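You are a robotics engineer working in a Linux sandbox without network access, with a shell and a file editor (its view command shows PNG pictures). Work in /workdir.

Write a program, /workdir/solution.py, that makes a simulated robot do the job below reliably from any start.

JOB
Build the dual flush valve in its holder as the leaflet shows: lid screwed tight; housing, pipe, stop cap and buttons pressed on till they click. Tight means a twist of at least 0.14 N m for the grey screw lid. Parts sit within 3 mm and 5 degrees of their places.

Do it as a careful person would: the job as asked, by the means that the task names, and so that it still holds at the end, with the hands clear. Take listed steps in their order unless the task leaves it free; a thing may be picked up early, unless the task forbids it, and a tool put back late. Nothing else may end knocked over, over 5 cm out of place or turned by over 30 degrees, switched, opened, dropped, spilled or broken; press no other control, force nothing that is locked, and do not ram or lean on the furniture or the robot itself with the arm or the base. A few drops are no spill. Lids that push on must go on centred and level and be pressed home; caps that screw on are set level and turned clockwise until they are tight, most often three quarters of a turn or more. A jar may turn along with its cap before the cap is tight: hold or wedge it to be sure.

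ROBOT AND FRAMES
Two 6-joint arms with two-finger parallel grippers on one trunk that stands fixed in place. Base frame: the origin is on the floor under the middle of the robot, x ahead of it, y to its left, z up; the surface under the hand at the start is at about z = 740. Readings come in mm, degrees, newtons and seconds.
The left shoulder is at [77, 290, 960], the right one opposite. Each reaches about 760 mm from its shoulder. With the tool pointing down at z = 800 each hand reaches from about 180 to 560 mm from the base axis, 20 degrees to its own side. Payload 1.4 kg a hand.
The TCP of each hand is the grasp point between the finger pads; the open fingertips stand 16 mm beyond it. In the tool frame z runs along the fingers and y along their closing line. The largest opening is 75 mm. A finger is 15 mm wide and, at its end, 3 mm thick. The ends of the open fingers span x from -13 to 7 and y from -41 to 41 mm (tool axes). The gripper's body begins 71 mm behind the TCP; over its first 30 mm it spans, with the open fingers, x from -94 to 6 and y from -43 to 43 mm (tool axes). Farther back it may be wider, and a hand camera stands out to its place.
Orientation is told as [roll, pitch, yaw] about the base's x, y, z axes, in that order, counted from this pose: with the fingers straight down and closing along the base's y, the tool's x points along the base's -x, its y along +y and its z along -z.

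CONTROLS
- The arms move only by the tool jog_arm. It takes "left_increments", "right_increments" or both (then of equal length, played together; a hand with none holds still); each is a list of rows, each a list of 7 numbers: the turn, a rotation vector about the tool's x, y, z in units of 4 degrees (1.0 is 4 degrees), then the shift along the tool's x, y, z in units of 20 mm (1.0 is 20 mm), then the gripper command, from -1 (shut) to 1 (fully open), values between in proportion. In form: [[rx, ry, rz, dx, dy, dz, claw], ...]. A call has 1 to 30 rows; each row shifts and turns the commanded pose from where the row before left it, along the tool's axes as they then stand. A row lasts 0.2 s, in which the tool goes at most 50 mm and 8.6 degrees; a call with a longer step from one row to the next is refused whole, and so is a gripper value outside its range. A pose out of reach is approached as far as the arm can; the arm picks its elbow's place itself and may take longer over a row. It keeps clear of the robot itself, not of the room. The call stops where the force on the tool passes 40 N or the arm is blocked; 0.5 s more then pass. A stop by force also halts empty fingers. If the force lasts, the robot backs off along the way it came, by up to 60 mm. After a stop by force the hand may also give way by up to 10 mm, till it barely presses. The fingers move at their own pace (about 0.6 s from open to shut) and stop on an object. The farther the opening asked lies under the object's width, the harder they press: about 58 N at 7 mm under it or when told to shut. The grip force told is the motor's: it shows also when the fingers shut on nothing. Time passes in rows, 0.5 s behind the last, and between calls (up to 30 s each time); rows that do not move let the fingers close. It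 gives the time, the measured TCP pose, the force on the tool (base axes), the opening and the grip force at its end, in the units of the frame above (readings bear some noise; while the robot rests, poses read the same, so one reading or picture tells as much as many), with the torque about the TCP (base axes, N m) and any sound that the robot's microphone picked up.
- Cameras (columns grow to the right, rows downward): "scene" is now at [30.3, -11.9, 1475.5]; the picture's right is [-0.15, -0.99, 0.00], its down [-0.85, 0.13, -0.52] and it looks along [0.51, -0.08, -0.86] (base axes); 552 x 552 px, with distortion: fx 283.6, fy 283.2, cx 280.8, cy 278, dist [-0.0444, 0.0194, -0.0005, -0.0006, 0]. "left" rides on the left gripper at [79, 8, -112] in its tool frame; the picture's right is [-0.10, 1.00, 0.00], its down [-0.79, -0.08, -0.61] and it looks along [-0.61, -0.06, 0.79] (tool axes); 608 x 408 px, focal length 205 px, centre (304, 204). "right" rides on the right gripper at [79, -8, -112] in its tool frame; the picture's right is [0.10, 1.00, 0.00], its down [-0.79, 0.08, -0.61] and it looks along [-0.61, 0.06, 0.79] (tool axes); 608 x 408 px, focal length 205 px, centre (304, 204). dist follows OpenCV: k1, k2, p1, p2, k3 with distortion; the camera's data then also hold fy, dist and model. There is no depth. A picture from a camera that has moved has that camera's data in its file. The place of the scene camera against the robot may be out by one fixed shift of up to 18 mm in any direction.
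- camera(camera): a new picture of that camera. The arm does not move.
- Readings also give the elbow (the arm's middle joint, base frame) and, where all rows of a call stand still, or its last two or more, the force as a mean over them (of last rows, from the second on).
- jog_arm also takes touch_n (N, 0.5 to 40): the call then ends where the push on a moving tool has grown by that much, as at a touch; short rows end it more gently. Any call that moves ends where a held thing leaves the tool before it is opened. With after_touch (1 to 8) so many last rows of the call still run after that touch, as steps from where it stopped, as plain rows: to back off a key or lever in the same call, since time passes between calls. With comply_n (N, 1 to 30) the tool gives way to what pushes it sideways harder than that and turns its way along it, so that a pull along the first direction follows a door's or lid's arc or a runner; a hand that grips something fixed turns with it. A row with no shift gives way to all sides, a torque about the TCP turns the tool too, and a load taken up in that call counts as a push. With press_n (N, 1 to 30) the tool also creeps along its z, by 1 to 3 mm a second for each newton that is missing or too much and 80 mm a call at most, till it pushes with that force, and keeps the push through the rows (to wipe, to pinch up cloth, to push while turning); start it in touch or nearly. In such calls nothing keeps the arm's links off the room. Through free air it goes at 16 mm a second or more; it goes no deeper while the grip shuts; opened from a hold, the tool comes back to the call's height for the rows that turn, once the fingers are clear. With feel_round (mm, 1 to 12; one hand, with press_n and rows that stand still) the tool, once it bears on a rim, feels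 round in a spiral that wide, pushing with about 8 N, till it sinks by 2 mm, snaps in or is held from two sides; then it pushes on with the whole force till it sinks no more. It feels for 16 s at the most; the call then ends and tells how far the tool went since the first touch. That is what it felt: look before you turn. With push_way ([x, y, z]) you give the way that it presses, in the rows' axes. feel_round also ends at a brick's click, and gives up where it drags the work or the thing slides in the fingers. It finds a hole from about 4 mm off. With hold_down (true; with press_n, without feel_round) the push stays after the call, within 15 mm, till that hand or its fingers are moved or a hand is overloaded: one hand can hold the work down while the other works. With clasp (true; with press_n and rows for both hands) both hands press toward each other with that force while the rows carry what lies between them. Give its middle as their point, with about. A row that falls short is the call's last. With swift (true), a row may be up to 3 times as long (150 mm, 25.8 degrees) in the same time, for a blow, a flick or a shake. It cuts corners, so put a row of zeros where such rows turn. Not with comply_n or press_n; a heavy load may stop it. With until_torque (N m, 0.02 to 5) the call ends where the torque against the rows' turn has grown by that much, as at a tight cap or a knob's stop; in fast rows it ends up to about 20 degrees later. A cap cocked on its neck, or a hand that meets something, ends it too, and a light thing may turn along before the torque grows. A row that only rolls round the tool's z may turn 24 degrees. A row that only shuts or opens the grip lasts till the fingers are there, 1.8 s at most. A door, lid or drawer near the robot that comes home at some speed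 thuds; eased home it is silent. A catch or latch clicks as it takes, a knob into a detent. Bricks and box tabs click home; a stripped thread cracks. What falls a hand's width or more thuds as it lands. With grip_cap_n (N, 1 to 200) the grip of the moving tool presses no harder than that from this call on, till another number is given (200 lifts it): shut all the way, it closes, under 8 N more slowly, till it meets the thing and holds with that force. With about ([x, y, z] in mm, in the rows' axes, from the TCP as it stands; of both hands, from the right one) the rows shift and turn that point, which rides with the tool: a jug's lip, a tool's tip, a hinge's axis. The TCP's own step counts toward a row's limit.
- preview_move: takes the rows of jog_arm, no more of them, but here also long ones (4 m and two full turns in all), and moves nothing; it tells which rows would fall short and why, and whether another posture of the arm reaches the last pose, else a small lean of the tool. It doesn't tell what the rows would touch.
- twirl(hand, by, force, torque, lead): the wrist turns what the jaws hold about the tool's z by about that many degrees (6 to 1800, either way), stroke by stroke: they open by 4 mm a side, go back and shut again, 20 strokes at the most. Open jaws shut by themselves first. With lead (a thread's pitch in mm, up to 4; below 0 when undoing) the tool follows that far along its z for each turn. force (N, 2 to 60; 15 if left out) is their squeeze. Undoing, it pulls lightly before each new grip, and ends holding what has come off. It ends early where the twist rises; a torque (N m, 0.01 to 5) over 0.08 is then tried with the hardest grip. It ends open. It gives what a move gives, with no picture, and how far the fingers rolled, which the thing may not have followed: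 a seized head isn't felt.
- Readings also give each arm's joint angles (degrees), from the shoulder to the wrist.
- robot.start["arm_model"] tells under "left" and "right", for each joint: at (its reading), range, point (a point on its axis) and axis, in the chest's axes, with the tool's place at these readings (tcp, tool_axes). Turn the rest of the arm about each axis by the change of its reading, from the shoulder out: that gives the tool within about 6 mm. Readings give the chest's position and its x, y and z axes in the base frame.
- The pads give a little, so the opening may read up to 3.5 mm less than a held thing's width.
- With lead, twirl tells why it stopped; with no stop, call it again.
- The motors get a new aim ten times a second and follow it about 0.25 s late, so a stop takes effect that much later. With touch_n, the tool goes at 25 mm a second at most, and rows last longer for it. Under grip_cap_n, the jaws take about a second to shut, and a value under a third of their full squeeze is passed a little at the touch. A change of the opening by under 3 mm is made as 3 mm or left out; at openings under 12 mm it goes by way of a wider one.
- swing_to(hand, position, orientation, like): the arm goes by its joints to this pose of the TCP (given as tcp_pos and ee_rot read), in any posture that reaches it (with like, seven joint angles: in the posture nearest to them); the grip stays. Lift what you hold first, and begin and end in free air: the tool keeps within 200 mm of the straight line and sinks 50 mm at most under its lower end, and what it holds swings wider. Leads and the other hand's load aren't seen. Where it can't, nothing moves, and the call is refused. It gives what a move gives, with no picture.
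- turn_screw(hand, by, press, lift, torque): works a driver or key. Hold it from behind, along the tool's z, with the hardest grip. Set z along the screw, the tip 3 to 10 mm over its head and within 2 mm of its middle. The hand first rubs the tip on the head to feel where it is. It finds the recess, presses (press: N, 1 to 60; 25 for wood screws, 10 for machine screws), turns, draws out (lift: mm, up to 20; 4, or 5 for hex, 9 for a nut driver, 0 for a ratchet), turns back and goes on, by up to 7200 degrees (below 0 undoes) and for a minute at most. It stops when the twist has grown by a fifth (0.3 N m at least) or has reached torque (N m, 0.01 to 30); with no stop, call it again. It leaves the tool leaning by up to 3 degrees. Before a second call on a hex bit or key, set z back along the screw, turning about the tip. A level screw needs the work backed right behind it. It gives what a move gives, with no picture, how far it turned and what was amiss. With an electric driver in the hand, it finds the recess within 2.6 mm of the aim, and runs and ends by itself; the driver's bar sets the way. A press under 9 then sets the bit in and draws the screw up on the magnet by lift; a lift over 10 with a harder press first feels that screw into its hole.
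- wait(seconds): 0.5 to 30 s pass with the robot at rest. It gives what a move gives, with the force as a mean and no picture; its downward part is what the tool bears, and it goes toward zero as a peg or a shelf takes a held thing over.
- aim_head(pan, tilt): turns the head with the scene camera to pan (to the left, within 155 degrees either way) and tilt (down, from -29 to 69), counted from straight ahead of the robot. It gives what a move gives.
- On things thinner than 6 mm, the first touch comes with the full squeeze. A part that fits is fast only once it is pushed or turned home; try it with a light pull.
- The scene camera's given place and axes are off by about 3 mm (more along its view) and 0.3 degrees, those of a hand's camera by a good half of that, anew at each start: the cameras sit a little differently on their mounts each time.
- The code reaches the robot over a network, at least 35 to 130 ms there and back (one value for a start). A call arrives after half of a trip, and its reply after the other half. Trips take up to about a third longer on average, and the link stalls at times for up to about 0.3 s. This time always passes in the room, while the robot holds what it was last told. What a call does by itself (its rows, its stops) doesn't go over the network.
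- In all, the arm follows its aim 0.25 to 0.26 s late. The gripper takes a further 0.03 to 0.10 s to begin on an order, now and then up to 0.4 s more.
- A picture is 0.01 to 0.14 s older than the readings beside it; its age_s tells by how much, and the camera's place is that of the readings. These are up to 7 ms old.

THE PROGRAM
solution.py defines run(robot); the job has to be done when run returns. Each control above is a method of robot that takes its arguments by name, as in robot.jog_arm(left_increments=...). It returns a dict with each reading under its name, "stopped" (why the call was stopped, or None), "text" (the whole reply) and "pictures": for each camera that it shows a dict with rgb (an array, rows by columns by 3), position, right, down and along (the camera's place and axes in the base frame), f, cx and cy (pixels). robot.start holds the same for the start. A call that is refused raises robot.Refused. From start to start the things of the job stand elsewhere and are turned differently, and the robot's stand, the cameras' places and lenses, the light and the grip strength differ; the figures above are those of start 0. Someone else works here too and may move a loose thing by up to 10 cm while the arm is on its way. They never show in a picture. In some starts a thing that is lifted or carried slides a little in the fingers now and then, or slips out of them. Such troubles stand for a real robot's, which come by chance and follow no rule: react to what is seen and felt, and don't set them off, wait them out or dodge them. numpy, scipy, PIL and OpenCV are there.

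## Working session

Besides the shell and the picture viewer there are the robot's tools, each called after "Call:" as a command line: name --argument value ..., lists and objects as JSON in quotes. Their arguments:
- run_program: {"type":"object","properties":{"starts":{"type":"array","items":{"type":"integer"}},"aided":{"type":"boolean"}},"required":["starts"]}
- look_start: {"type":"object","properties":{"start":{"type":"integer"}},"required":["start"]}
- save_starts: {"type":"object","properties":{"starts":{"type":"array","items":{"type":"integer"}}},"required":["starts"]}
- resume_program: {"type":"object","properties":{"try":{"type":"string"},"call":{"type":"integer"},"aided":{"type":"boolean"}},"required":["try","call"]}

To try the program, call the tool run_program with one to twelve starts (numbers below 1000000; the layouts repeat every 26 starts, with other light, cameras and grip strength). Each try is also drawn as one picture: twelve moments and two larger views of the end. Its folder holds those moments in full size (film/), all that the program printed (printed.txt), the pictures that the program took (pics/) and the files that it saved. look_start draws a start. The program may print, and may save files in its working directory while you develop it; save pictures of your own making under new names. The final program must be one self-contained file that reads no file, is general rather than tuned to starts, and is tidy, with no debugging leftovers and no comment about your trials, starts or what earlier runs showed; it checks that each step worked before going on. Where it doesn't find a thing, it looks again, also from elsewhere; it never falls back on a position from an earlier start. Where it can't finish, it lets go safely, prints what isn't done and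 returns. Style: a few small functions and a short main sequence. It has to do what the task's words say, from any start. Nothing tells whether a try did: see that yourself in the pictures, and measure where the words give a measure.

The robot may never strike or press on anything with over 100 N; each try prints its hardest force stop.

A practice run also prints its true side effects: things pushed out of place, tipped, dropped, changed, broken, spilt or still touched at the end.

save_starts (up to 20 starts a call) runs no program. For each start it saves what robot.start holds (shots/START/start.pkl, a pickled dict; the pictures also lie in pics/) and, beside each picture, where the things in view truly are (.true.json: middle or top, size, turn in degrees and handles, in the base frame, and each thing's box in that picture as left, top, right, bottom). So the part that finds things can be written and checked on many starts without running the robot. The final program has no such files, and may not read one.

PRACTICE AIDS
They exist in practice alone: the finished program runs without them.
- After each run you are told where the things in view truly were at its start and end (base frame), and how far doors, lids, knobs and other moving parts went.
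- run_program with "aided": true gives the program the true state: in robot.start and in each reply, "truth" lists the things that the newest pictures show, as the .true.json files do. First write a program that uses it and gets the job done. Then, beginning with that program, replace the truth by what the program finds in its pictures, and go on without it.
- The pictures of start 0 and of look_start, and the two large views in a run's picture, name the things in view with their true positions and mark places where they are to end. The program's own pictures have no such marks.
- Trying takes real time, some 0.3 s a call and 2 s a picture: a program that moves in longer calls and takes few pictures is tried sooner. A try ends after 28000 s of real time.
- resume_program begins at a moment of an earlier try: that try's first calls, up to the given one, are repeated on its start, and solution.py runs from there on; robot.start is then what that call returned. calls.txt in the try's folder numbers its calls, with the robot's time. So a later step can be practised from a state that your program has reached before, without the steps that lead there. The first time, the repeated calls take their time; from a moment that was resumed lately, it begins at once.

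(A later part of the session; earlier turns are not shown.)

Call:
run_program --starts '[171,145,157,141,117,113,114,146,177,173,170,174]' --aided true

```text
start 171: the program crashed; ended at 1 s after 1 calls; force stops 0; side effects: none; picture: runs/055_start171/film.png
truly, at the start (base frame, mm): valve seat middle [559.0, -239.0, 798.0], turned 24.0 degrees; red seal washer middle [364.0, -303.0, 758.0], turned -135.0 degrees; grey lift tube middle [326.0, -491.0, 788.0], turned 52.0 degrees; blue float middle [429.0, -355.0, 755.0], turned 131.0 degrees; steel ring weight middle [312.0, -36.0, 744.0], turned -104.0 degrees; green float middle [242.0, -121.0, 754.0], turned -58.0 degrees; white valve housing middle [476.0, 41.0, 768.0], turned 136.0 degrees; black overflow pipe middle [284.0, -383.0, 808.0], turned -135.0 degrees; yellow stop cap middle [316.0, -216.0, 747.0], turned 53.0 degrees; grey screw lid middle [673.0, 219.0, 751.0], turned -104.0 degrees; large flush button middle [722.0, -110.0, 748.0], turned 100.0 degrees; small flush button middle [544.0, -89.0, 748.0], turned -33.0 degrees; peg board middle [323.0, -344.0, 757.0], turned -135.0 degrees
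truly, at the end (base frame, mm): valve seat middle [559.0, -239.0, 798.0], turned 24.0 degrees; red seal washer middle [364.0, -303.0, 758.0], turned -135.0 degrees; grey lift tube middle [326.0, -491.0, 788.0], turned 52.0 degrees; blue float middle [429.0, -355.0, 755.0], turned 131.0 degrees; steel ring weight middle [312.0, -36.0, 744.0], turned -104.0 degrees; green float middle [242.0, -121.0, 754.0], turned -58.0 degrees; white valve housing middle [476.0, 41.0, 768.0], turned 136.0 degrees; black overflow pipe middle [284.0, -383.0, 808.0], turned -135.0 degrees; yellow stop cap middle [316.0, -216.0, 747.0], turned 53.0 degrees; grey screw lid middle [673.0, 219.0, 751.0], turned -104.0 degrees; large flush button middle [722.0, -110.0, 748.0], turned 100.0 degrees; small flush button middle [544.0, -89.0, 748.0], turned -33.0 degrees; peg board middle [323.0, -344.0, 757.0], turned -135.0 degrees
Traceback (most recent call last):
  File "solution.py", line 2053, in run
    survey(world)
    ~~~~~~^^^^^^^
  File "solution.py", line 1410, in survey
    find_holder(world)
    ~~~~~~~~~~~^^^^^^^
  File "solution.py", line 1383, in find_holder
    world.look(arm, [holder])
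    ~~~~~~~~~~^^^^^^^^^^^^^^^
  File "solution.py", line 2090, in look
    ok,jpg=cv2.imencode('.jpg',w.robot.last['pictures'][arm.name]['rgb'][...,::-1],[1,97,cv2.IMWRITE_JPEG_SAMPLING_FACTOR,cv2.IMWRITE_JPEG_SAMPLING_FACTOR_444])
                               ~~~~~~~~~~~~^^^^^^^^^^^^
TypeError: 'function' object is not subscriptable

start 145: the program crashed; ended at 1 s after 1 calls; force stops 0; side effects: none; picture: runs/055_start145/film.png
truly, at the start (base frame, mm): valve seat middle [559.0, -239.0, 798.0], turned 24.0 degrees; red seal washer middle [364.0, -303.0, 758.0], turned -135.0 degrees; grey lift tube middle [326.0, -491.0, 788.0], turned 52.0 degrees; blue float middle [429.0, -355.0, 755.0], turned 131.0 degrees; steel ring weight middle [312.0, -36.0, 744.0], turned -104.0 degrees; green float middle [242.0, -121.0, 754.0], turned -58.0 degrees; white valve housing middle [476.0, 41.0, 768.0], turned 136.0 degrees; black overflow pipe middle [284.0, -383.0, 808.0], turned -135.0 degrees; yellow stop cap middle [316.0, -216.0, 747.0], turned 53.0 degrees; grey screw lid middle [673.0, 219.0, 751.0], turned -104.0 degrees; large flush button middle [722.0, -110.0, 748.0], turned 100.0 degrees; small flush button middle [544.0, -89.0, 748.0], turned -33.0 degrees; peg board middle [323.0, -344.0, 757.0], turned -135.0 degrees; valve leaflet middle [659.0, -397.0, 873.0], turned -135.0 degrees
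truly, at the end (base frame, mm): valve seat middle [559.0, -239.0, 798.0], turned 24.0 degrees; red seal washer middle [364.0, -303.0, 758.0], turned -135.0 degrees; grey lift tube middle [326.0, -491.0, 788.0], turned 52.0 degrees; blue float middle [429.0, -355.0, 755.0], turned 131.0 degrees; steel ring weight middle [312.0, -36.0, 744.0], turned -104.0 degrees; green float middle [242.0, -121.0, 754.0], turned -58.0 degrees; white valve housing middle [476.0, 41.0, 768.0], turned 136.0 degrees; black overflow pipe middle [284.0, -383.0, 808.0], turned -135.0 degrees; yellow stop cap middle [316.0, -216.0, 747.0], turned 53.0 degrees; grey screw lid middle [673.0, 219.0, 751.0], turned -104.0 degrees; large flush button middle [722.0, -110.0, 748.0], turned 100.0 degrees; small flush button middle [544.0, -89.0, 748.0], turned -33.0 degrees; peg board middle [323.0, -344.0, 757.0], turned -135.0 degrees; valve leaflet middle [659.0, -397.0, 873.0], turned -135.0 degrees
Traceback (most recent call last):
  File "solution.py", line 2053, in run
    survey(world)
    ~~~~~~^^^^^^^
  File "solution.py", line 1410, in survey
    find_holder(world)
    ~~~~~~~~~~~^^^^^^^
  File "solution.py", line 1383, in find_holder
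    world.look(arm, [holder])
    ~~~~~~~~~~^^^^^^^^^^^^^^^
  File "solution.py", line 2090, in look
    ok,jpg=cv2.imencode('.jpg',w.robot.last['pictures'][arm.name]['rgb'][...,::-1],[1,97,cv2.IMWRITE_JPEG_SAMPLING_FACTOR,cv2.IMWRITE_JPEG_SAMPLING_FACTOR_444])
                               ~~~~~~~~~~~~^^^^^^^^^^^^
TypeError: 'function' object is not subscriptable

start 157: the program crashed; ended at 1 s after 1 calls; force stops 0; side effects: none; picture: runs/055_start157/film.png
truly, at the start (base frame, mm): valve seat middle [452.0, 195.0, 798.0], turned -3.0 degrees; red seal washer middle [470.0, -266.0, 758.0], turned -69.0 degrees; grey lift tube middle [251.0, -317.0, 788.0], turned -35.0 degrees; blue float middle [608.0, -276.0, 755.0], turned -168.0 degrees; steel ring weight middle [360.0, 97.0, 744.0], turned -9.0 degrees; green float middle [554.0, -79.0, 754.0], turned 122.0 degrees; white valve housing middle [578.0, 27.0, 768.0], turned -18.0 degrees; black overflow pipe middle [510.0, -372.0, 808.0], turned -69.0 degrees; yellow stop cap middle [404.0, -179.0, 747.0], turned 63.0 degrees; grey screw lid middle [515.0, 375.0, 751.0], turned -56.0 degrees; large flush button middle [618.0, 263.0, 748.0], turned 71.0 degrees; small flush button middle [368.0, -64.0, 748.0], turned 121.0 degrees; peg board middle [491.0, -320.0, 757.0], turned -69.0 degrees
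truly, at the end (base frame, mm): valve seat middle [452.0, 195.0, 798.0], turned -3.0 degrees; red seal washer middle [470.0, -266.0, 758.0], turned -69.0 degrees; grey lift tube middle [251.0, -317.0, 788.0], turned -35.0 degrees; blue float middle [608.0, -276.0, 755.0], turned -168.0 degrees; steel ring weight middle [360.0, 97.0, 744.0], turned -9.0 degrees; green float middle [554.0, -79.0, 754.0], turned 122.0 degrees; white valve housing middle [578.0, 27.0, 768.0], turned -18.0 degrees; black overflow pipe middle [510.0, -372.0, 808.0], turned -69.0 degrees; yellow stop cap middle [404.0, -179.0, 747.0], turned 63.0 degrees; grey screw lid middle [515.0, 375.0, 751.0], turned -56.0 degrees; large flush button middle [618.0, 263.0, 748.0], turned 71.0 degrees; small flush button middle [368.0, -64.0, 748.0], turned 121.0 degrees; peg board middle [491.0, -320.0, 757.0], turned -69.0 degrees
Traceback (most recent call last):
  File "solution.py", line 2053, in run
    survey(world)
    ~~~~~~^^^^^^^
  File "solution.py", line 1410, in survey
    find_holder(world)
    ~~~~~~~~~~~^^^^^^^
  File "solution.py", line 1383, in find_holder
    world.look(arm, [holder])
    ~~~~~~~~~~^^^^^^^^^^^^^^^
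  File "solution.py", line 2090, in look
    ok,jpg=cv2.imencode('.jpg',w.robot.last['pictures'][arm.name]['rgb'][...,::-1],[1,97,cv2.IMWRITE_JPEG_SAMPLING_FACTOR,cv2.IMWRITE_JPEG_SAMPLING_FACTOR_444])
                               ~~~~~~~~~~~~^^^^^^^^^^^^
TypeError: 'function' object is not subscriptable

start 141: the program crashed; ended at 1 s after 1 calls; force stops 0; side effects: none; picture: runs/055_start141/film.png
truly, at the start (base frame, mm): valve seat middle [592.0, -54.0, 798.0], turned 171.0 degrees; red seal washer middle [475.0, -210.0, 758.0], turned -94.0 degrees; grey lift tube middle [635.0, 27.0, 788.0], turned -83.0 degrees; blue float middle [240.0, -243.0, 755.0], turned -36.0 degrees; steel ring weight middle [378.0, -91.0, 744.0], turned -147.0 degrees; green float middle [359.0, -443.0, 754.0], turned -151.0 degrees; white valve housing middle [547.0, 122.0, 768.0], turned 8.0 degrees; black overflow pipe middle [467.0, -323.0, 808.0], turned -94.0 degrees; yellow stop cap middle [374.0, -217.0, 747.0], turned 23.0 degrees; grey screw lid middle [286.0, -37.0, 751.0], turned 73.0 degrees; large flush button middle [423.0, 76.0, 748.0], turned -63.0 degrees; small flush button middle [604.0, 246.0, 748.0], turned 155.0 degrees; peg board middle [471.0, -268.0, 757.0], turned -94.0 degrees
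truly, at the end (base frame, mm): valve seat middle [592.0, -54.0, 798.0], turned 171.0 degrees; red seal washer middle [475.0, -210.0, 758.0], turned -94.0 degrees; grey lift tube middle [635.0, 27.0, 788.0], turned -83.0 degrees; blue float middle [240.0, -243.0, 755.0], turned -36.0 degrees; steel ring weight middle [378.0, -91.0, 744.0], turned -147.0 degrees; green float middle [359.0, -443.0, 754.0], turned -151.0 degrees; white valve housing middle [547.0, 122.0, 768.0], turned 8.0 degrees; black overflow pipe middle [467.0, -323.0, 808.0], turned -94.0 degrees; yellow stop cap middle [374.0, -217.0, 747.0], turned 23.0 degrees; grey screw lid middle [286.0, -37.0, 751.0], turned 73.0 degrees; large flush button middle [423.0, 76.0, 748.0], turned -63.0 degrees; small flush button middle [604.0, 246.0, 748.0], turned 155.0 degrees; peg board middle [471.0, -268.0, 757.0], turned -94.0 degrees
Traceback (most recent call last):
  File "solution.py", line 2053, in run
    survey(world)
    ~~~~~~^^^^^^^
  File "solution.py", line 1410, in survey
    find_holder(world)
    ~~~~~~~~~~~^^^^^^^
  File "solution.py", line 1383, in find_holder
    world.look(arm, [holder])
    ~~~~~~~~~~^^^^^^^^^^^^^^^
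  File "solution.py", line 2090, in look
    ok,jpg=cv2.imencode('.jpg',w.robot.last['pictures'][arm.name]['rgb'][...,::-1],[1,97,cv2.IMWRITE_JPEG_SAMPLING_FACTOR,cv2.IMWRITE_JPEG_SAMPLING_FACTOR_444])
                               ~~~~~~~~~~~~^^^^^^^^^^^^
TypeError: 'function' object is not subscriptable

start 117: the program crashed; ended at 1 s after 1 calls; force stops 0; side effects: none; picture: runs/055_start117/film.png
truly, at the start (base frame, mm): valve seat middle [601.0, 120.0, 798.0], turned -120.0 degrees; red seal washer middle [506.0, -226.0, 758.0], turned -87.0 degrees; grey lift tube middle [622.0, -73.0, 755.0], turned -96.0 degrees; blue float middle [408.0, -249.0, 755.0], turned 176.0 degrees; steel ring weight middle [650.0, -261.0, 744.0], turned 164.0 degrees; green float middle [319.0, 2.0, 754.0], turned 84.0 degrees; white valve housing middle [396.0, 187.0, 768.0], turned -110.0 degrees; black overflow pipe middle [513.0, -339.0, 808.0], turned -87.0 degrees; yellow stop cap middle [600.0, -407.0, 747.0], turned 177.0 degrees; grey screw lid middle [406.0, 59.0, 751.0], turned 6.0 degrees; large flush button middle [503.0, 323.0, 748.0], turned 140.0 degrees; small flush button middle [481.0, 177.0, 748.0], turned 47.0 degrees; peg board middle [510.0, -284.0, 757.0], turned -87.0 degrees
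truly, at the end (base frame, mm): valve seat middle [601.0, 120.0, 798.0], turned -120.0 degrees; red seal washer middle [506.0, -226.0, 758.0], turned -87.0 degrees; grey lift tube middle [622.0, -73.0, 755.0], turned -96.0 degrees; blue float middle [408.0, -249.0, 755.0], turned 176.0 degrees; steel ring weight middle [650.0, -261.0, 744.0], turned 164.0 degrees; green float middle [319.0, 2.0, 754.0], turned 84.0 degrees; white valve housing middle [396.0, 187.0, 768.0], turned -110.0 degrees; black overflow pipe middle [513.0, -339.0, 808.0], turned -87.0 degrees; yellow stop cap middle [600.0, -407.0, 747.0], turned 177.0 degrees; grey screw lid middle [406.0, 59.0, 751.0], turned 6.0 degrees; large flush button middle [503.0, 323.0, 748.0], turned 140.0 degrees; small flush button middle [481.0, 177.0, 748.0], turned 47.0 degrees; peg board middle [510.0, -284.0, 757.0], turned -87.0 degrees
Traceback (most recent call last):
  File "solution.py", line 2053, in run
    survey(world)
    ~~~~~~^^^^^^^
  File "solution.py", line 1410, in survey
    find_holder(world)
    ~~~~~~~~~~~^^^^^^^
  File "solution.py", line 1383, in find_holder
    world.look(arm, [holder])
    ~~~~~~~~~~^^^^^^^^^^^^^^^
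  File "solution.py", line 2090, in look
    ok,jpg=cv2.imencode('.jpg',w.robot.last['pictures'][arm.name]['rgb'][...,::-1],[1,97,cv2.IMWRITE_JPEG_SAMPLING_FACTOR,cv2.IMWRITE_JPEG_SAMPLING_FACTOR_444])
                               ~~~~~~~~~~~~^^^^^^^^^^^^
TypeError: 'function' object is not subscriptable

start 113: the program crashed; ended at 1 s after 1 calls; force stops 0; side effects: none; picture: runs/055_start113/film.png
truly, at the start (base frame, mm): valve seat middle [470.0, 61.0, 798.0], turned 96.0 degrees; red seal washer middle [475.0, -246.0, 758.0], turned -103.0 degrees; grey lift tube middle [558.0, -291.0, 788.0], turned 32.0 degrees; blue float middle [319.0, -143.0, 755.0], turned 156.0 degrees; steel ring weight middle [372.0, 59.0, 744.0], turned 80.0 degrees; green float middle [346.0, -294.0, 754.0], turned 113.0 degrees; white valve housing middle [349.0, 182.0, 768.0], turned -138.0 degrees; black overflow pipe middle [449.0, -356.0, 808.0], turned -103.0 degrees; yellow stop cap middle [300.0, -405.0, 747.0], turned -31.0 degrees; grey screw lid middle [554.0, -147.0, 751.0], turned 87.0 degrees; large flush button middle [558.0, 71.0, 748.0], turned -77.0 degrees; small flush button middle [463.0, 318.0, 748.0], turned 57.0 degrees; peg board middle [462.0, -303.0, 757.0], turned -103.0 degrees
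truly, at the end (base frame, mm): valve seat middle [470.0, 61.0, 798.0], turned 96.0 degrees; red seal washer middle [475.0, -246.0, 758.0], turned -103.0 degrees; grey lift tube middle [558.0, -291.0, 788.0], turned 32.0 degrees; blue float middle [319.0, -143.0, 755.0], turned 156.0 degrees; steel ring weight middle [372.0, 59.0, 744.0], turned 80.0 degrees; green float middle [346.0, -294.0, 754.0], turned 113.0 degrees; white valve housing middle [349.0, 182.0, 768.0], turned -138.0 degrees; black overflow pipe middle [449.0, -356.0, 808.0], turned -103.0 degrees; yellow stop cap middle [300.0, -405.0, 747.0], turned -31.0 degrees; grey screw lid middle [554.0, -147.0, 751.0], turned 87.0 degrees; large flush button middle [558.0, 71.0, 748.0], turned -77.0 degrees; small flush button middle [463.0, 318.0, 748.0], turned 57.0 degrees; peg board middle [462.0, -303.0, 757.0], turned -103.0 degrees
Traceback (most recent call last):
  File "solution.py", line 2053, in run
    survey(world)
    ~~~~~~^^^^^^^
  File "solution.py", line 1410, in survey
    find_holder(world)
    ~~~~~~~~~~~^^^^^^^
  File "solution.py", line 1383, in find_holder
    world.look(arm, [holder])
    ~~~~~~~~~~^^^^^^^^^^^^^^^
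  File "solution.py", line 2090, in look
    ok,jpg=cv2.imencode('.jpg',w.robot.last['pictures'][arm.name]['rgb'][...,::-1],[1,97,cv2.IMWRITE_JPEG_SAMPLING_FACTOR,cv2.IMWRITE_JPEG_SAMPLING_FACTOR_444])
                               ~~~~~~~~~~~~^^^^^^^^^^^^
TypeError: 'function' object is not subscriptable

start 114: the program crashed; ended at 1 s after 1 calls; force stops 0; side effects: none; picture: runs/055_start114/film.png
truly, at the start (base frame, mm): valve seat middle [619.0, 201.0, 798.0], turned -142.0 degrees; red seal washer middle [607.0, -99.0, 758.0], turned -62.0 degrees; grey lift tube middle [478.0, -229.0, 788.0], turned 58.0 degrees; blue float middle [370.0, -15.0, 755.0], turned -88.0 degrees; steel ring weight middle [360.0, 124.0, 744.0], turned 177.0 degrees; green float middle [370.0, -325.0, 754.0], turned -79.0 degrees; white valve housing middle [359.0, 287.0, 768.0], turned -179.0 degrees; black overflow pipe middle [659.0, -199.0, 808.0], turned -62.0 degrees; yellow stop cap middle [374.0, 59.0, 747.0], turned 140.0 degrees; grey screw lid middle [642.0, 49.0, 751.0], turned 61.0 degrees; large flush button middle [512.0, 175.0, 748.0], turned -150.0 degrees; small flush button middle [507.0, 390.0, 748.0], turned -3.0 degrees; peg board middle [634.0, -150.0, 757.0], turned -62.0 degrees
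truly, at the end (base frame, mm): valve seat middle [619.0, 201.0, 798.0], turned -142.0 degrees; red seal washer middle [607.0, -99.0, 758.0], turned -62.0 degrees; grey lift tube middle [478.0, -229.0, 788.0], turned 58.0 degrees; blue float middle [370.0, -15.0, 755.0], turned -88.0 degrees; steel ring weight middle [360.0, 124.0, 744.0], turned 177.0 degrees; green float middle [370.0, -325.0, 754.0], turned -79.0 degrees; white valve housing middle [359.0, 287.0, 768.0], turned -179.0 degrees; black overflow pipe middle [659.0, -199.0, 808.0], turned -62.0 degrees; yellow stop cap middle [374.0, 59.0, 747.0], turned 140.0 degrees; grey screw lid middle [642.0, 49.0, 751.0], turned 61.0 degrees; large flush button middle [512.0, 175.0, 748.0], turned -150.0 degrees; small flush button middle [507.0, 390.0, 748.0], turned -3.0 degrees; peg board middle [634.0, -150.0, 757.0], turned -62.0 degrees
Traceback (most recent call last):
  File "solution.py", line 2053, in run
    survey(world)
    ~~~~~~^^^^^^^
  File "solution.py", line 1410, in survey
    find_holder(world)
    ~~~~~~~~~~~^^^^^^^
  File "solution.py", line 1383, in find_holder
    world.look(arm, [holder])
    ~~~~~~~~~~^^^^^^^^^^^^^^^
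  File "solution.py", line 2090, in look
    ok,jpg=cv2.imencode('.jpg',w.robot.last['pictures'][arm.name]['rgb'][...,::-1],[1,97,cv2.IMWRITE_JPEG_SAMPLING_FACTOR,cv2.IMWRITE_JPEG_SAMPLING_FACTOR_444])
                               ~~~~~~~~~~~~^^^^^^^^^^^^
TypeError: 'function' object is not subscriptable

start 146: the program crashed; ended at 1 s after 1 calls; force stops 0; side effects: none; picture: runs/055_start146/film.png
truly, at the start (base frame, mm): valve seat middle [610.0, 36.0, 798.0], turned 115.0 degrees; red seal washer middle [594.0, -190.0, 758.0], turned -115.0 degrees; grey lift tube middle [386.0, -276.0, 788.0], turned 93.0 degrees; blue float middle [400.0, -100.0, 755.0], turned 1.0 degrees; steel ring weight middle [338.0, -415.0, 744.0], turned -169.0 degrees; green float middle [638.0, -424.0, 754.0], turned -26.0 degrees; white valve housing middle [446.0, 129.0, 768.0], turned -31.0 degrees; black overflow pipe middle [545.0, -292.0, 808.0], turned -115.0 degrees; yellow stop cap middle [405.0, -412.0, 747.0], turned -29.0 degrees; grey screw lid middle [313.0, -81.0, 751.0], turned 4.0 degrees; small flush button middle [420.0, 15.0, 748.0], turned -140.0 degrees; peg board middle [569.0, -242.0, 757.0], turned -115.0 degrees
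truly, at the end (base frame, mm): valve seat middle [610.0, 36.0, 798.0], turned 115.0 degrees; red seal washer middle [594.0, -190.0, 758.0], turned -115.0 degrees; grey lift tube middle [386.0, -276.0, 788.0], turned 93.0 degrees; blue float middle [400.0, -100.0, 755.0], turned 1.0 degrees; steel ring weight middle [338.0, -415.0, 744.0], turned -169.0 degrees; green float middle [638.0, -424.0, 754.0], turned -26.0 degrees; white valve housing middle [446.0, 129.0, 768.0], turned -31.0 degrees; black overflow pipe middle [545.0, -292.0, 808.0], turned -115.0 degrees; yellow stop cap middle [405.0, -412.0, 747.0], turned -29.0 degrees; grey screw lid middle [313.0, -81.0, 751.0], turned 4.0 degrees; small flush button middle [420.0, 15.0, 748.0], turned -140.0 degrees; peg board middle [569.0, -242.0, 757.0], turned -115.0 degrees
Traceback (most recent call last):
  File "solution.py", line 2053, in run
    survey(world)
    ~~~~~~^^^^^^^
  File "solution.py", line 1410, in survey
    find_holder(world)
    ~~~~~~~~~~~^^^^^^^
  File "solution.py", line 1383, in find_holder
    world.look(arm, [holder])
    ~~~~~~~~~~^^^^^^^^^^^^^^^
  File "solution.py", line 2090, in look
    ok,jpg=cv2.imencode('.jpg',w.robot.last['pictures'][arm.name]['rgb'][...,::-1],[1,97,cv2.IMWRITE_JPEG_SAMPLING_FACTOR,cv2.IMWRITE_JPEG_SAMPLING_FACTOR_444])
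                               ~~~~~~~~~~~~^^^^^^^^^^^^
TypeError: 'function' object is not subscriptable

start 177: the program crashed; ended at 1 s after 1 calls; force stops 0; side effects: none; picture: runs/055_start177/film.png
truly, at the start (base frame, mm): valve seat middle [496.0, -38.0, 798.0], turned -80.0 degrees; red seal washer middle [642.0, -295.0, 758.0], turned -76.0 degrees; grey lift tube middle [527.0, -560.0, 788.0], turned 60.0 degrees; blue float middle [532.0, -460.0, 755.0], turned 161.0 degrees; steel ring weight middle [368.0, -152.0, 744.0], turned 172.0 degrees; green float middle [315.0, -196.0, 754.0], turned -91.0 degrees; white valve housing middle [503.0, 131.0, 768.0], turned -30.0 degrees; black overflow pipe middle [669.0, -404.0, 808.0], turned -76.0 degrees; yellow stop cap middle [536.0, -337.0, 747.0], turned -123.0 degrees; grey screw lid middle [629.0, -103.0, 751.0], turned -136.0 degrees; large flush button middle [639.0, 74.0, 748.0], turned 180.0 degrees; small flush button middle [370.0, -11.0, 748.0], turned -179.0 degrees; peg board middle [656.0, -351.0, 757.0], turned -76.0 degrees
truly, at the end (base frame, mm): valve seat middle [496.0, -38.0, 798.0], turned -80.0 degrees; red seal washer middle [642.0, -295.0, 758.0], turned -76.0 degrees; grey lift tube middle [527.0, -560.0, 788.0], turned 60.0 degrees; blue float middle [532.0, -460.0, 755.0], turned 161.0 degrees; steel ring weight middle [368.0, -152.0, 744.0], turned 172.0 degrees; green float middle [315.0, -196.0, 754.0], turned -91.0 degrees; white valve housing middle [503.0, 131.0, 768.0], turned -30.0 degrees; black overflow pipe middle [669.0, -404.0, 808.0], turned -76.0 degrees; yellow stop cap middle [536.0, -337.0, 747.0], turned -123.0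 degrees; grey screw lid middle [629.0, -103.0, 751.0], turned -136.0 degrees; large flush button middle [639.0, 74.0, 748.0], turned 180.0 degrees; small flush button middle [370.0, -11.0, 748.0], turned -179.0 degrees; peg board middle [656.0, -351.0, 757.0], turned -76.0 degrees
Traceback (most recent call last):
  File "solution.py", line 2053, in run
    survey(world)
    ~~~~~~^^^^^^^
  File "solution.py", line 1410, in survey
    find_holder(world)
    ~~~~~~~~~~~^^^^^^^
  File "solution.py", line 1383, in find_holder
    world.look(arm, [holder])
    ~~~~~~~~~~^^^^^^^^^^^^^^^
  File "solution.py", line 2090, in look
    ok,jpg=cv2.imencode('.jpg',w.robot.last['pictures'][arm.name]['rgb'][...,::-1],[1,97,cv2.IMWRITE_JPEG_SAMPLING_FACTOR,cv2.IMWRITE_JPEG_SAMPLING_FACTOR_444])
                               ~~~~~~~~~~~~^^^^^^^^^^^^
TypeError: 'function' object is not subscriptable

start 173: the program crashed; ended at 1 s after 1 calls; force stops 0; side effects: none; picture: runs/055_start173/film.png
truly, at the start (base frame, mm): valve seat middle [302.0, 1.0, 798.0], turned -55.0 degrees; red seal washer middle [492.0, -244.0, 758.0], turned -159.0 degrees; grey lift tube middle [516.0, 56.0, 755.0], turned -46.0 degrees; blue float middle [389.0, 74.0, 755.0], turned -109.0 degrees; steel ring weight middle [256.0, -229.0, 744.0], turned -64.0 degrees; green float middle [196.0, -424.0, 754.0], turned -113.0 degrees; white valve housing middle [661.0, -31.0, 768.0], turned -133.0 degrees; black overflow pipe middle [387.0, -286.0, 808.0], turned -159.0 degrees; yellow stop cap middle [180.0, -243.0, 747.0], turned -160.0 degrees; grey screw lid middle [459.0, 221.0, 751.0], turned 135.0 degrees; large flush button middle [541.0, -93.0, 748.0], turned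 -163.0 degrees; small flush button middle [564.0, 210.0, 748.0], turned -124.0 degrees; valve carton middle [355.0, -709.0, 790.0], turned -141.0 degrees; peg board middle [438.0, -266.0, 757.0], turned -159.0 degrees
truly, at the end (base frame, mm): valve seat middle [302.0, 1.0, 798.0], turned -55.0 degrees; red seal washer middle [492.0, -244.0, 758.0], turned -159.0 degrees; grey lift tube middle [516.0, 56.0, 755.0], turned -46.0 degrees; blue float middle [389.0, 74.0, 755.0], turned -109.0 degrees; steel ring weight middle [256.0, -229.0, 744.0], turned -64.0 degrees; green float middle [196.0, -424.0, 754.0], turned -113.0 degrees; white valve housing middle [661.0, -31.0, 768.0], turned -133.0 degrees; black overflow pipe middle [387.0, -286.0, 808.0], turned -159.0 degrees; yellow stop cap middle [180.0, -243.0, 747.0], turned -160.0 degrees; grey screw lid middle [459.0, 221.0, 751.0], turned 135.0 degrees; large flush button middle [541.0, -93.0, 748.0], turned -163.0 degrees; small flush button middle [564.0, 210.0, 748.0], turned -124.0 degrees; valve carton middle [355.0, -709.0, 790.0], turned -141.0 degrees; peg board middle [438.0, -266.0, 757.0], turned -159.0 degrees
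Traceback (most recent call last):
  File "solution.py", line 2053, in run
    survey(world)
    ~~~~~~^^^^^^^
  File "solution.py", line 1410, in survey
    find_holder(world)
    ~~~~~~~~~~~^^^^^^^
  File "solution.py", line 1383, in find_holder
    world.look(arm, [holder])
    ~~~~~~~~~~^^^^^^^^^^^^^^^
  File "solution.py", line 2090, in look
    ok,jpg=cv2.imencode('.jpg',w.robot.last['pictures'][arm.name]['rgb'][...,::-1],[1,97,cv2.IMWRITE_JPEG_SAMPLING_FACTOR,cv2.IMWRITE_JPEG_SAMPLING_FACTOR_444])
                               ~~~~~~~~~~~~^^^^^^^^^^^^
TypeError: 'function' object is not subscriptable

start 170: the program crashed; ended at 1 s after 1 calls; force stops 0; side effects: none; picture: runs/055_start170/film.png
truly, at the start (base frame, mm): valve seat middle [255.0, 99.0, 798.0], turned -125.0 degrees; red seal washer middle [528.0, -269.0, 758.0], turned -94.0 degrees; grey lift tube middle [323.0, -380.0, 788.0], turned -78.0 degrees; blue float middle [581.0, -187.0, 755.0], turned -141.0 degrees; steel ring weight middle [411.0, -283.0, 744.0], turned -141.0 degrees; green float middle [343.0, -49.0, 754.0], turned 57.0 degrees; white valve housing middle [507.0, 81.0, 768.0], turned 179.0 degrees; black overflow pipe middle [521.0, -382.0, 808.0], turned -94.0 degrees; yellow stop cap middle [651.0, -228.0, 747.0], turned -174.0 degrees; grey screw lid middle [384.0, 39.0, 751.0], turned 104.0 degrees; large flush button middle [591.0, -33.0, 748.0], turned -92.0 degrees; small flush button middle [515.0, -63.0, 748.0], turned 22.0 degrees; peg board middle [524.0, -327.0, 757.0], turned -94.0 degrees
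truly, at the end (base frame, mm): valve seat middle [255.0, 99.0, 798.0], turned -125.0 degrees; red seal washer middle [528.0, -269.0, 758.0], turned -94.0 degrees; grey lift tube middle [323.0, -380.0, 788.0], turned -78.0 degrees; blue float middle [581.0, -187.0, 755.0], turned -141.0 degrees; steel ring weight middle [411.0, -283.0, 744.0], turned -141.0 degrees; green float middle [343.0, -49.0, 754.0], turned 57.0 degrees; white valve housing middle [507.0, 81.0, 768.0], turned 179.0 degrees; black overflow pipe middle [521.0, -382.0, 808.0], turned -94.0 degrees; yellow stop cap middle [651.0, -228.0, 747.0], turned -174.0 degrees; grey screw lid middle [384.0, 39.0, 751.0], turned 104.0 degrees; large flush button middle [591.0, -33.0, 748.0], turned -92.0 degrees; small flush button middle [515.0, -63.0, 748.0], turned 22.0 degrees; peg board middle [524.0, -327.0, 757.0], turned -94.0 degrees
Traceback (most recent call last):
  File "solution.py", line 2053, in run
    survey(world)
    ~~~~~~^^^^^^^
  File "solution.py", line 1410, in survey
    find_holder(world)
    ~~~~~~~~~~~^^^^^^^
  File "solution.py", line 1383, in find_holder
    world.look(arm, [holder])
    ~~~~~~~~~~^^^^^^^^^^^^^^^
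  File "solution.py", line 2090, in look
    ok,jpg=cv2.imencode('.jpg',w.robot.last['pictures'][arm.name]['rgb'][...,::-1],[1,97,cv2.IMWRITE_JPEG_SAMPLING_FACTOR,cv2.IMWRITE_JPEG_SAMPLING_FACTOR_444])
                               ~~~~~~~~~~~~^^^^^^^^^^^^
TypeError: 'function' object is not subscriptable

start 174: the program crashed; ended at 1 s after 1 calls; force stops 0; side effects: none; picture: runs/055_start174/film.png
truly, at the start (base frame, mm): valve seat middle [370.0, 153.0, 798.0], turned 173.0 degrees; red seal washer middle [614.0, -148.0, 758.0], turned -98.0 degrees; grey lift tube middle [288.0, -336.0, 788.0], turned 134.0 degrees; blue float middle [308.0, -160.0, 755.0], turned 130.0 degrees; steel ring weight middle [481.0, -183.0, 744.0], turned 124.0 degrees; green float middle [446.0, -261.0, 754.0], turned 6.0 degrees; white valve housing middle [306.0, 338.0, 768.0], turned -121.0 degrees; black overflow pipe middle [597.0, -260.0, 808.0], turned -98.0 degrees; yellow stop cap middle [315.0, -99.0, 747.0], turned 61.0 degrees; grey screw lid middle [618.0, -5.0, 751.0], turned 41.0 degrees; large flush button middle [273.0, 7.0, 748.0], turned -169.0 degrees; small flush button middle [530.0, 280.0, 748.0], turned 129.0 degrees; peg board middle [605.0, -205.0, 757.0], turned -98.0 degrees
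truly, at the end (base frame, mm): valve seat middle [370.0, 153.0, 798.0], turned 173.0 degrees; red seal washer middle [614.0, -148.0, 758.0], turned -98.0 degrees; grey lift tube middle [288.0, -336.0, 788.0], turned 134.0 degrees; blue float middle [308.0, -160.0, 755.0], turned 130.0 degrees; steel ring weight middle [481.0, -183.0, 744.0], turned 124.0 degrees; green float middle [446.0, -261.0, 754.0], turned 6.0 degrees; white valve housing middle [306.0, 338.0, 768.0], turned -121.0 degrees; black overflow pipe middle [597.0, -260.0, 808.0], turned -98.0 degrees; yellow stop cap middle [315.0, -99.0, 747.0], turned 61.0 degrees; grey screw lid middle [618.0, -5.0, 751.0], turned 41.0 degrees; large flush button middle [273.0, 7.0, 748.0], turned -169.0 degrees; small flush button middle [530.0, 280.0, 748.0], turned 129.0 degrees; peg board middle [605.0, -205.0, 757.0], turned -98.0 degrees
Traceback (most recent call last):
  File "solution.py", line 2053, in run
    survey(world)
    ~~~~~~^^^^^^^
  File "solution.py", line 1410, in survey
    find_holder(world)
    ~~~~~~~~~~~^^^^^^^
  File "solution.py", line 1383, in find_holder
    world.look(arm, [holder])
    ~~~~~~~~~~^^^^^^^^^^^^^^^
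  File "solution.py", line 2090, in look
    ok,jpg=cv2.imencode('.jpg',w.robot.last['pictures'][arm.name]['rgb'][...,::-1],[1,97,cv2.IMWRITE_JPEG_SAMPLING_FACTOR,cv2.IMWRITE_JPEG_SAMPLING_FACTOR_444])
                               ~~~~~~~~~~~~^^^^^^^^^^^^
TypeError: 'function' object is not subscriptable
```

```bash
cd /workdir && ls && diff -r src /tmp/src_048 && echo same && wc -l src/*.py && cat dev/depth.py && cat dev/go.py
```

```text
build.py
dev
lay.py
mont.py
pics
runs
shots
solution.py
src
start0
v
valve.py
same
  272 src/a_geometry.py
   83 src/b_parts.py
  104 src/c_kinematics.py
  123 src/d_filter.py
  190 src/e_arm.py
  196 src/f_vision.py
  256 src/g_world.py
  179 src/h_paths.py
  154 src/i_plans.py
  366 src/j_handling.py
  123 src/k_job.py
 2046 total
def pick(w,body,lo,hi):
    part,room=body.part,Room(w); poses,costs=grasps(part)
    take=np.array([[taking(room,arm,part,body.T,tools,g) for g,tools in zip(part.grips,poses)] for arm in w.arms])+costs
    lean=slant(poses)*np.sign(-poses[...,2,0]); take=take+np.where((lean>=lo)&(lean<=hi),0,np.inf)-lean/8*(lo>30)
    if take.min()>14: return
    a,g,y,t=np.unravel_index(take.argmin(),take.shape); return w.arms[a],poses[g,y,t],part.grips[g],lean[g,y,t]
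def trial(w,body,arm,T,g,du):
    out=-unit(T[:3,0]*[1,1,0]); grasp=Grasp(arm,at(*du*out)@T,g.width,g.flat,rise_over(body.part,body.T,g))
    reach_for(w,body,grasp); before=np.array(TRUTH[body.part]['centre']); way=body.T[:3,:3]@out
    arm.fingers(0,body.part.squeeze); gap=arm.gap; w.shoot(arm); moved=(np.array(TRUTH[body.part]['centre'])-before)@way
    arm.fingers(g.width+16); arm.resume(); arm.slide(lifted(arm.tool,36),rest=2); body.loosen([.1,.1,4,3,3,.1])
    return gap,moved
def do_step(w,body):
    if body.part not in (SMALL,LARGE,RING): return
    for lo,hi in ((41,55),(-10,16)):
        try:
            if not locate(w,body) or TRUTH[body.part]['tilt']>5: return
            p=pick(w,body,lo,hi)
            if not p: continue
            arm,T,g,lean=p; res=[]
            try:
                for sweep in ((0,3,6,9,12,15),(-2,-4,-6,-8,-10,-12)):
                    for du in sweep:
                        gap,moved=trial(w,body,arm,T,g,du); res.append((du,gap,moved))
                        if gap<max(r[1] for r in res)-.9 or abs(moved)>3: break
            finally: _print(body.part.name[:5],g.width,round(lean),' '.join(f'{d}:{x-g.width:.1f}'+(f'({m:.0f})' if abs(m)>1.5 else '') for d,x,m in sorted(res)))
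        except Trouble as e:
            _print('  ',e)
            with suppress(Trouble): back_off(w)
_run,_World,_do,_find,_survey,_print=run,World,do_step,find_holder,survey,print
def print(*a): note('PRINT',*a); _print(WORLD.robot.n,*a)
def do_step(w,body):
    if 'STATE' in globals() and body.mounted: return
    keep(w,body.part.name); return _do(w,body)
def find_holder(w):
    if 'STATE' not in globals(): _find(w)
def survey(w,*a):
    if a or 'STATE' not in globals(): _survey(w,*a)
    if not a: note([(b.part.name[:9],round(float(b.score),2),*([np.round(b.centre-TRUTH[b.part]['centre']).tolist()] if b.known and b.part in TRUTH else [])) for b in w.bodies.values()])
def run(robot):
    global World
    w=begin(robot); t=time.time(); World=lambda r:w
    try: _run(robot)
    finally: finish(); _print(round(time.time()-t),'s',len(LOOKS),'pics',round(time.process_time()),'cpu')
```

```bash
cd /workdir && cat src/i_plans.py
```

```text
# ---------------------------------------------------------------- choosing grasps

YAWS = np.arange(0, 360, 15)
DETOUR = 6.0  # the cost of setting a part down to take it anew


@dataclass
class Grasp:
    arm: Arm
    T: np.ndarray  # the tool's pose in the part's frame
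    width: float
    flat: bool
    rise: float    # how far over it the fingers clear the part


def crowding(clearance):
    return np.where(clearance > -1.5, 16 * np.exp(-clearance.clip(-2) / 2.2), np.inf)


def slant(tools):
    """How far the fingers are from pointing straight down."""
    return 180 - tilt_of(tools)


@lru_cache(maxsize=None)
def grasps(part, lying=False):
    """For each grip, its tool poses in the part's frame by yaw and tilt, and what each costs.

    From along its axis a camera can't tell how a round part leans, nor from the side where a chrome one is."""
    tilts = np.arange(-142.5, 143, 7.5) if lying else np.r_[-45:40:7.5, 42:61:3]
    lean = pitched(180 - tilts) @ pose(shift=-PAD)
    lean = at(z=(-apply(lean, FINGERTIP)[..., 2].min(1)).clip(6, 9)) @ lean
    poses = np.array([at(grip.x, 0, grip.z, YAWS)[:, None] @ lean for grip in part.grips])
    costs = np.array([np.where(np.isin(YAWS, grip.yaws or YAWS), grip.cost, np.inf) for grip in part.grips])
    off_axis = angle_between(apply(poses, CAMERA_BODY) - part.shape.middle, UP)
    costs = costs[..., None] + (part.symmetry < 360) * part.shape.high[2] / 20 * np.exp(-(off_axis / 18) ** 2)
    costs += (part.colour == 'chrome') * ((off_axis - 60).clip(0) / 20) ** 2
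    for grip, tools, cost in zip(part.grips, poses, costs):
        for rise in (0, 15, 30):
            points = apply(inv(at(z=rise) @ tools), part.shape.cloud[:400])
            cost += crowding(hand_distance(points, grip.width + 14, 0).min(-1)) / 3
    return poses, costs


def strain(arm, tools, gap, rise, room):
    """How awkward it is to come down by `rise` to each tool pose; infinite where it can't be done."""
    flat = tools.reshape(-1, 4, 4)
    cost = np.full(len(flat), np.inf)
    ok = np.flatnonzero((slant(flat) < 66) & (hand_height(flat, gap) > 0.5))
    ok = ok[leeway(arm.joints_for(flat[ok])) > 1.5]
    free = np.minimum(leeway(arm.joints_for(flat[ok])), leeway(arm.joints_for(lifted(flat[ok], rise))) + 1)
    ok, free = ok[free > 1.5], free[free > 1.5]
    if len(ok):
        stages = [lifted(flat[ok], z) for z in np.linspace(0, rise, int(rise / 20) + 2)]
        clear = [room.for_hand(arm, stage, gap) for stage in stages]
        clear += [room.for_arm(arm, arm.joints_for(stage)) for stage in (stages[0], stages[-1])]
        clear += [apply(flat[ok], CAMERA_BODY)[:, 2] - TABLE - 20]
        lean = (slant(flat[ok]) / 45) ** 2 + (flat[ok, 2, 1] / 0.3) ** 2
        cost[ok] = 8 / free + lean + crowding(np.min(clear, axis=0))
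    return cost.reshape(tools.shape[:-2])


def rise_over(part, T, grip):
    return max(36, apply(T, part.shape.cloud)[:, 2].max() - apply(T, np.array([grip.x, 0, grip.z]))[2] + 14)


def taking(room, arm, part, T, tools, grip):
    """The cost of taking the part at T with each of these tool poses, given in its own frame."""
    return strain(arm, T @ tools, min(grip.width + 16, WIDEST), rise_over(part, T, grip), room)


def home_yaws(part):
    return YAWS[YAWS % (part.symmetry or 15) == 0]


def blindness(world, arm, tools, target, body):
    """The cost of each tool pose from which the target is hidden, or near which there has been trouble."""
    eyes = apply(tools, arm.mount.local[:3, 3]).reshape(-1, 3)
    hidden = [shape.hides(apply(inv(T), eyes), apply(inv(T), target)) for shape, T in world.others([body], np.eye(4))]
    tried = sum(3 * np.exp(-(length(eyes - eye) / 60) ** 2) for eye in body.bad_views)
    return (5 * np.any(hidden, axis=0) + tried).reshape(tools.shape[:-2])


def mounting(world, arm, part, tools, width):
    """The cost of mounting the part with each tool pose, and the height over its place at which to let go."""
    body, heights = world.bodies[part], np.array(part.release)
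    room = Room(world, body)
    costs = np.array([strain(arm, at(z=z) @ tools, width + 8, part.entry + 22 - z, room) + z / 15 for z in heights])
    blind = blindness(world, arm, at(z=part.snug + 5) @ tools, apply(world.home(part), UP * (part.snug + 2)), body)
    return costs.min(0) + blind + (slant(tools) / (20 if part.clicks else 40)) ** 2, heights[costs.argmin(0)]


def free_rests(world, body, T):
    """The part as it rests at T, turned every way, at places on the bare table with room all round."""
    room = cv2.distanceTransform(np.uint8(world.bare > 0.5), cv2.DIST_L2, 5) * 5
    need = 45 if tilt_of(T) < 45 else 15 + body.shape.reach
    spots = GRID[::3, ::3][room[::3, ::3] > need]
    clear = Room(world, body).nearest(spots + 15 * UP)
    spots, clear = spots[clear > need + 10], clear[clear > need + 10]
    reach = np.min([length((spots - arm.foot.local[:3, 3])[:, :2]) for arm in world.arms], axis=0)
    merit = clear.clip(0, 90) - 0.3 * np.abs(reach - 420) - 0.1 * length(spots - world.bodies[HOLDER].T[:3, 3])
    chosen = []
    for spot in spots[np.argsort(-merit)]:
        if len(chosen) < 8 and all(length(spot - other) > 80 for other in chosen):
            chosen.append(spot)
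    T = at(*-apply(T, body.shape.middle)[:2]) @ T
    return np.array([at(x, y, 0, YAWS) @ T for x, y, _ in chosen]).reshape(-1, 4, 4)


def plan(world, body):
    """The grasp for the part's next move, and the pose to set it down at if it can't go home at once."""
    part, room = body.part, Room(world)
    poses, costs = grasps(part, tilt_of(body.T) > 45)

    def table(rate):
        """Costs by arm, grip, yaw and tilt."""
        return np.array([[rate(arm, tools, grip) for grip, tools in zip(part.grips, poses)]
                         for arm in world.arms]) + costs

    take = table(lambda arm, tools, grip: taking(room, arm, part, body.T, tools, grip)
                 + 2.5 * blindness(world, arm, body.T @ tools, body.centre, body))
    give = table(lambda arm, tools, grip: mounting(world, arm, part, world.home(part) @ tools, grip.width)[0])
    give = np.min([np.roll(give, -yaw // 15, axis=2) for yaw in home_yaws(part)], axis=0)
    total, rest = take + give, None
    if total.min() > 2 * DETOUR:
        total, rest = by_detour(world, body, table, take, give)
    if np.isinf(total.min()):
        body.forget()
        raise Trouble(f'no arm can bring the {part.name} to its place')
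    arm, grip, yaw, tilt = np.unravel_index(total.argmin(), total.shape)
    T, grip = poses[grip, yaw, tilt], part.grips[grip]
    return Grasp(world.arms[arm], T, grip.width, grip.flat, rise_over(part, body.T, grip)), rest


def by_detour(world, body, table, take, give):
    """The cost of each first grasp if the part may be set down on its way, and the best first resting pose."""
    room, rests = Room(world, body), free_rests(world, body, resting(body.part, 0))

    def stop(rest):
        return table(lambda arm, tools, grip: taking(room, arm, body.part, rest, tools, grip))

    stops = [np.roll(first, -turn, axis=2) for first in map(stop, rests[::len(YAWS)]) for turn in range(len(YAWS))]
    if tilt_of(body.T) > 45:
        lying = free_rests(world, body, body.T)[::2]
        rests, stops = np.vstack([rests, lying]), stops + [stop(rest) for rest in lying]
    if not stops:
        return take + give, None
    stops, onward = np.reshape(stops, (len(rests), -1)), give.ravel()
    for _ in range(3):
        through = stops + (stops + onward).min(1, keepdims=True) + DETOUR
        onward = np.minimum(give.ravel(), through.min(0))
    best = np.argmin(take.ravel() + onward)
    rest = None if onward[best] == give.flat[best] else rests[through[:, best].argmin()]
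    return take + onward.reshape(take.shape), rest
```

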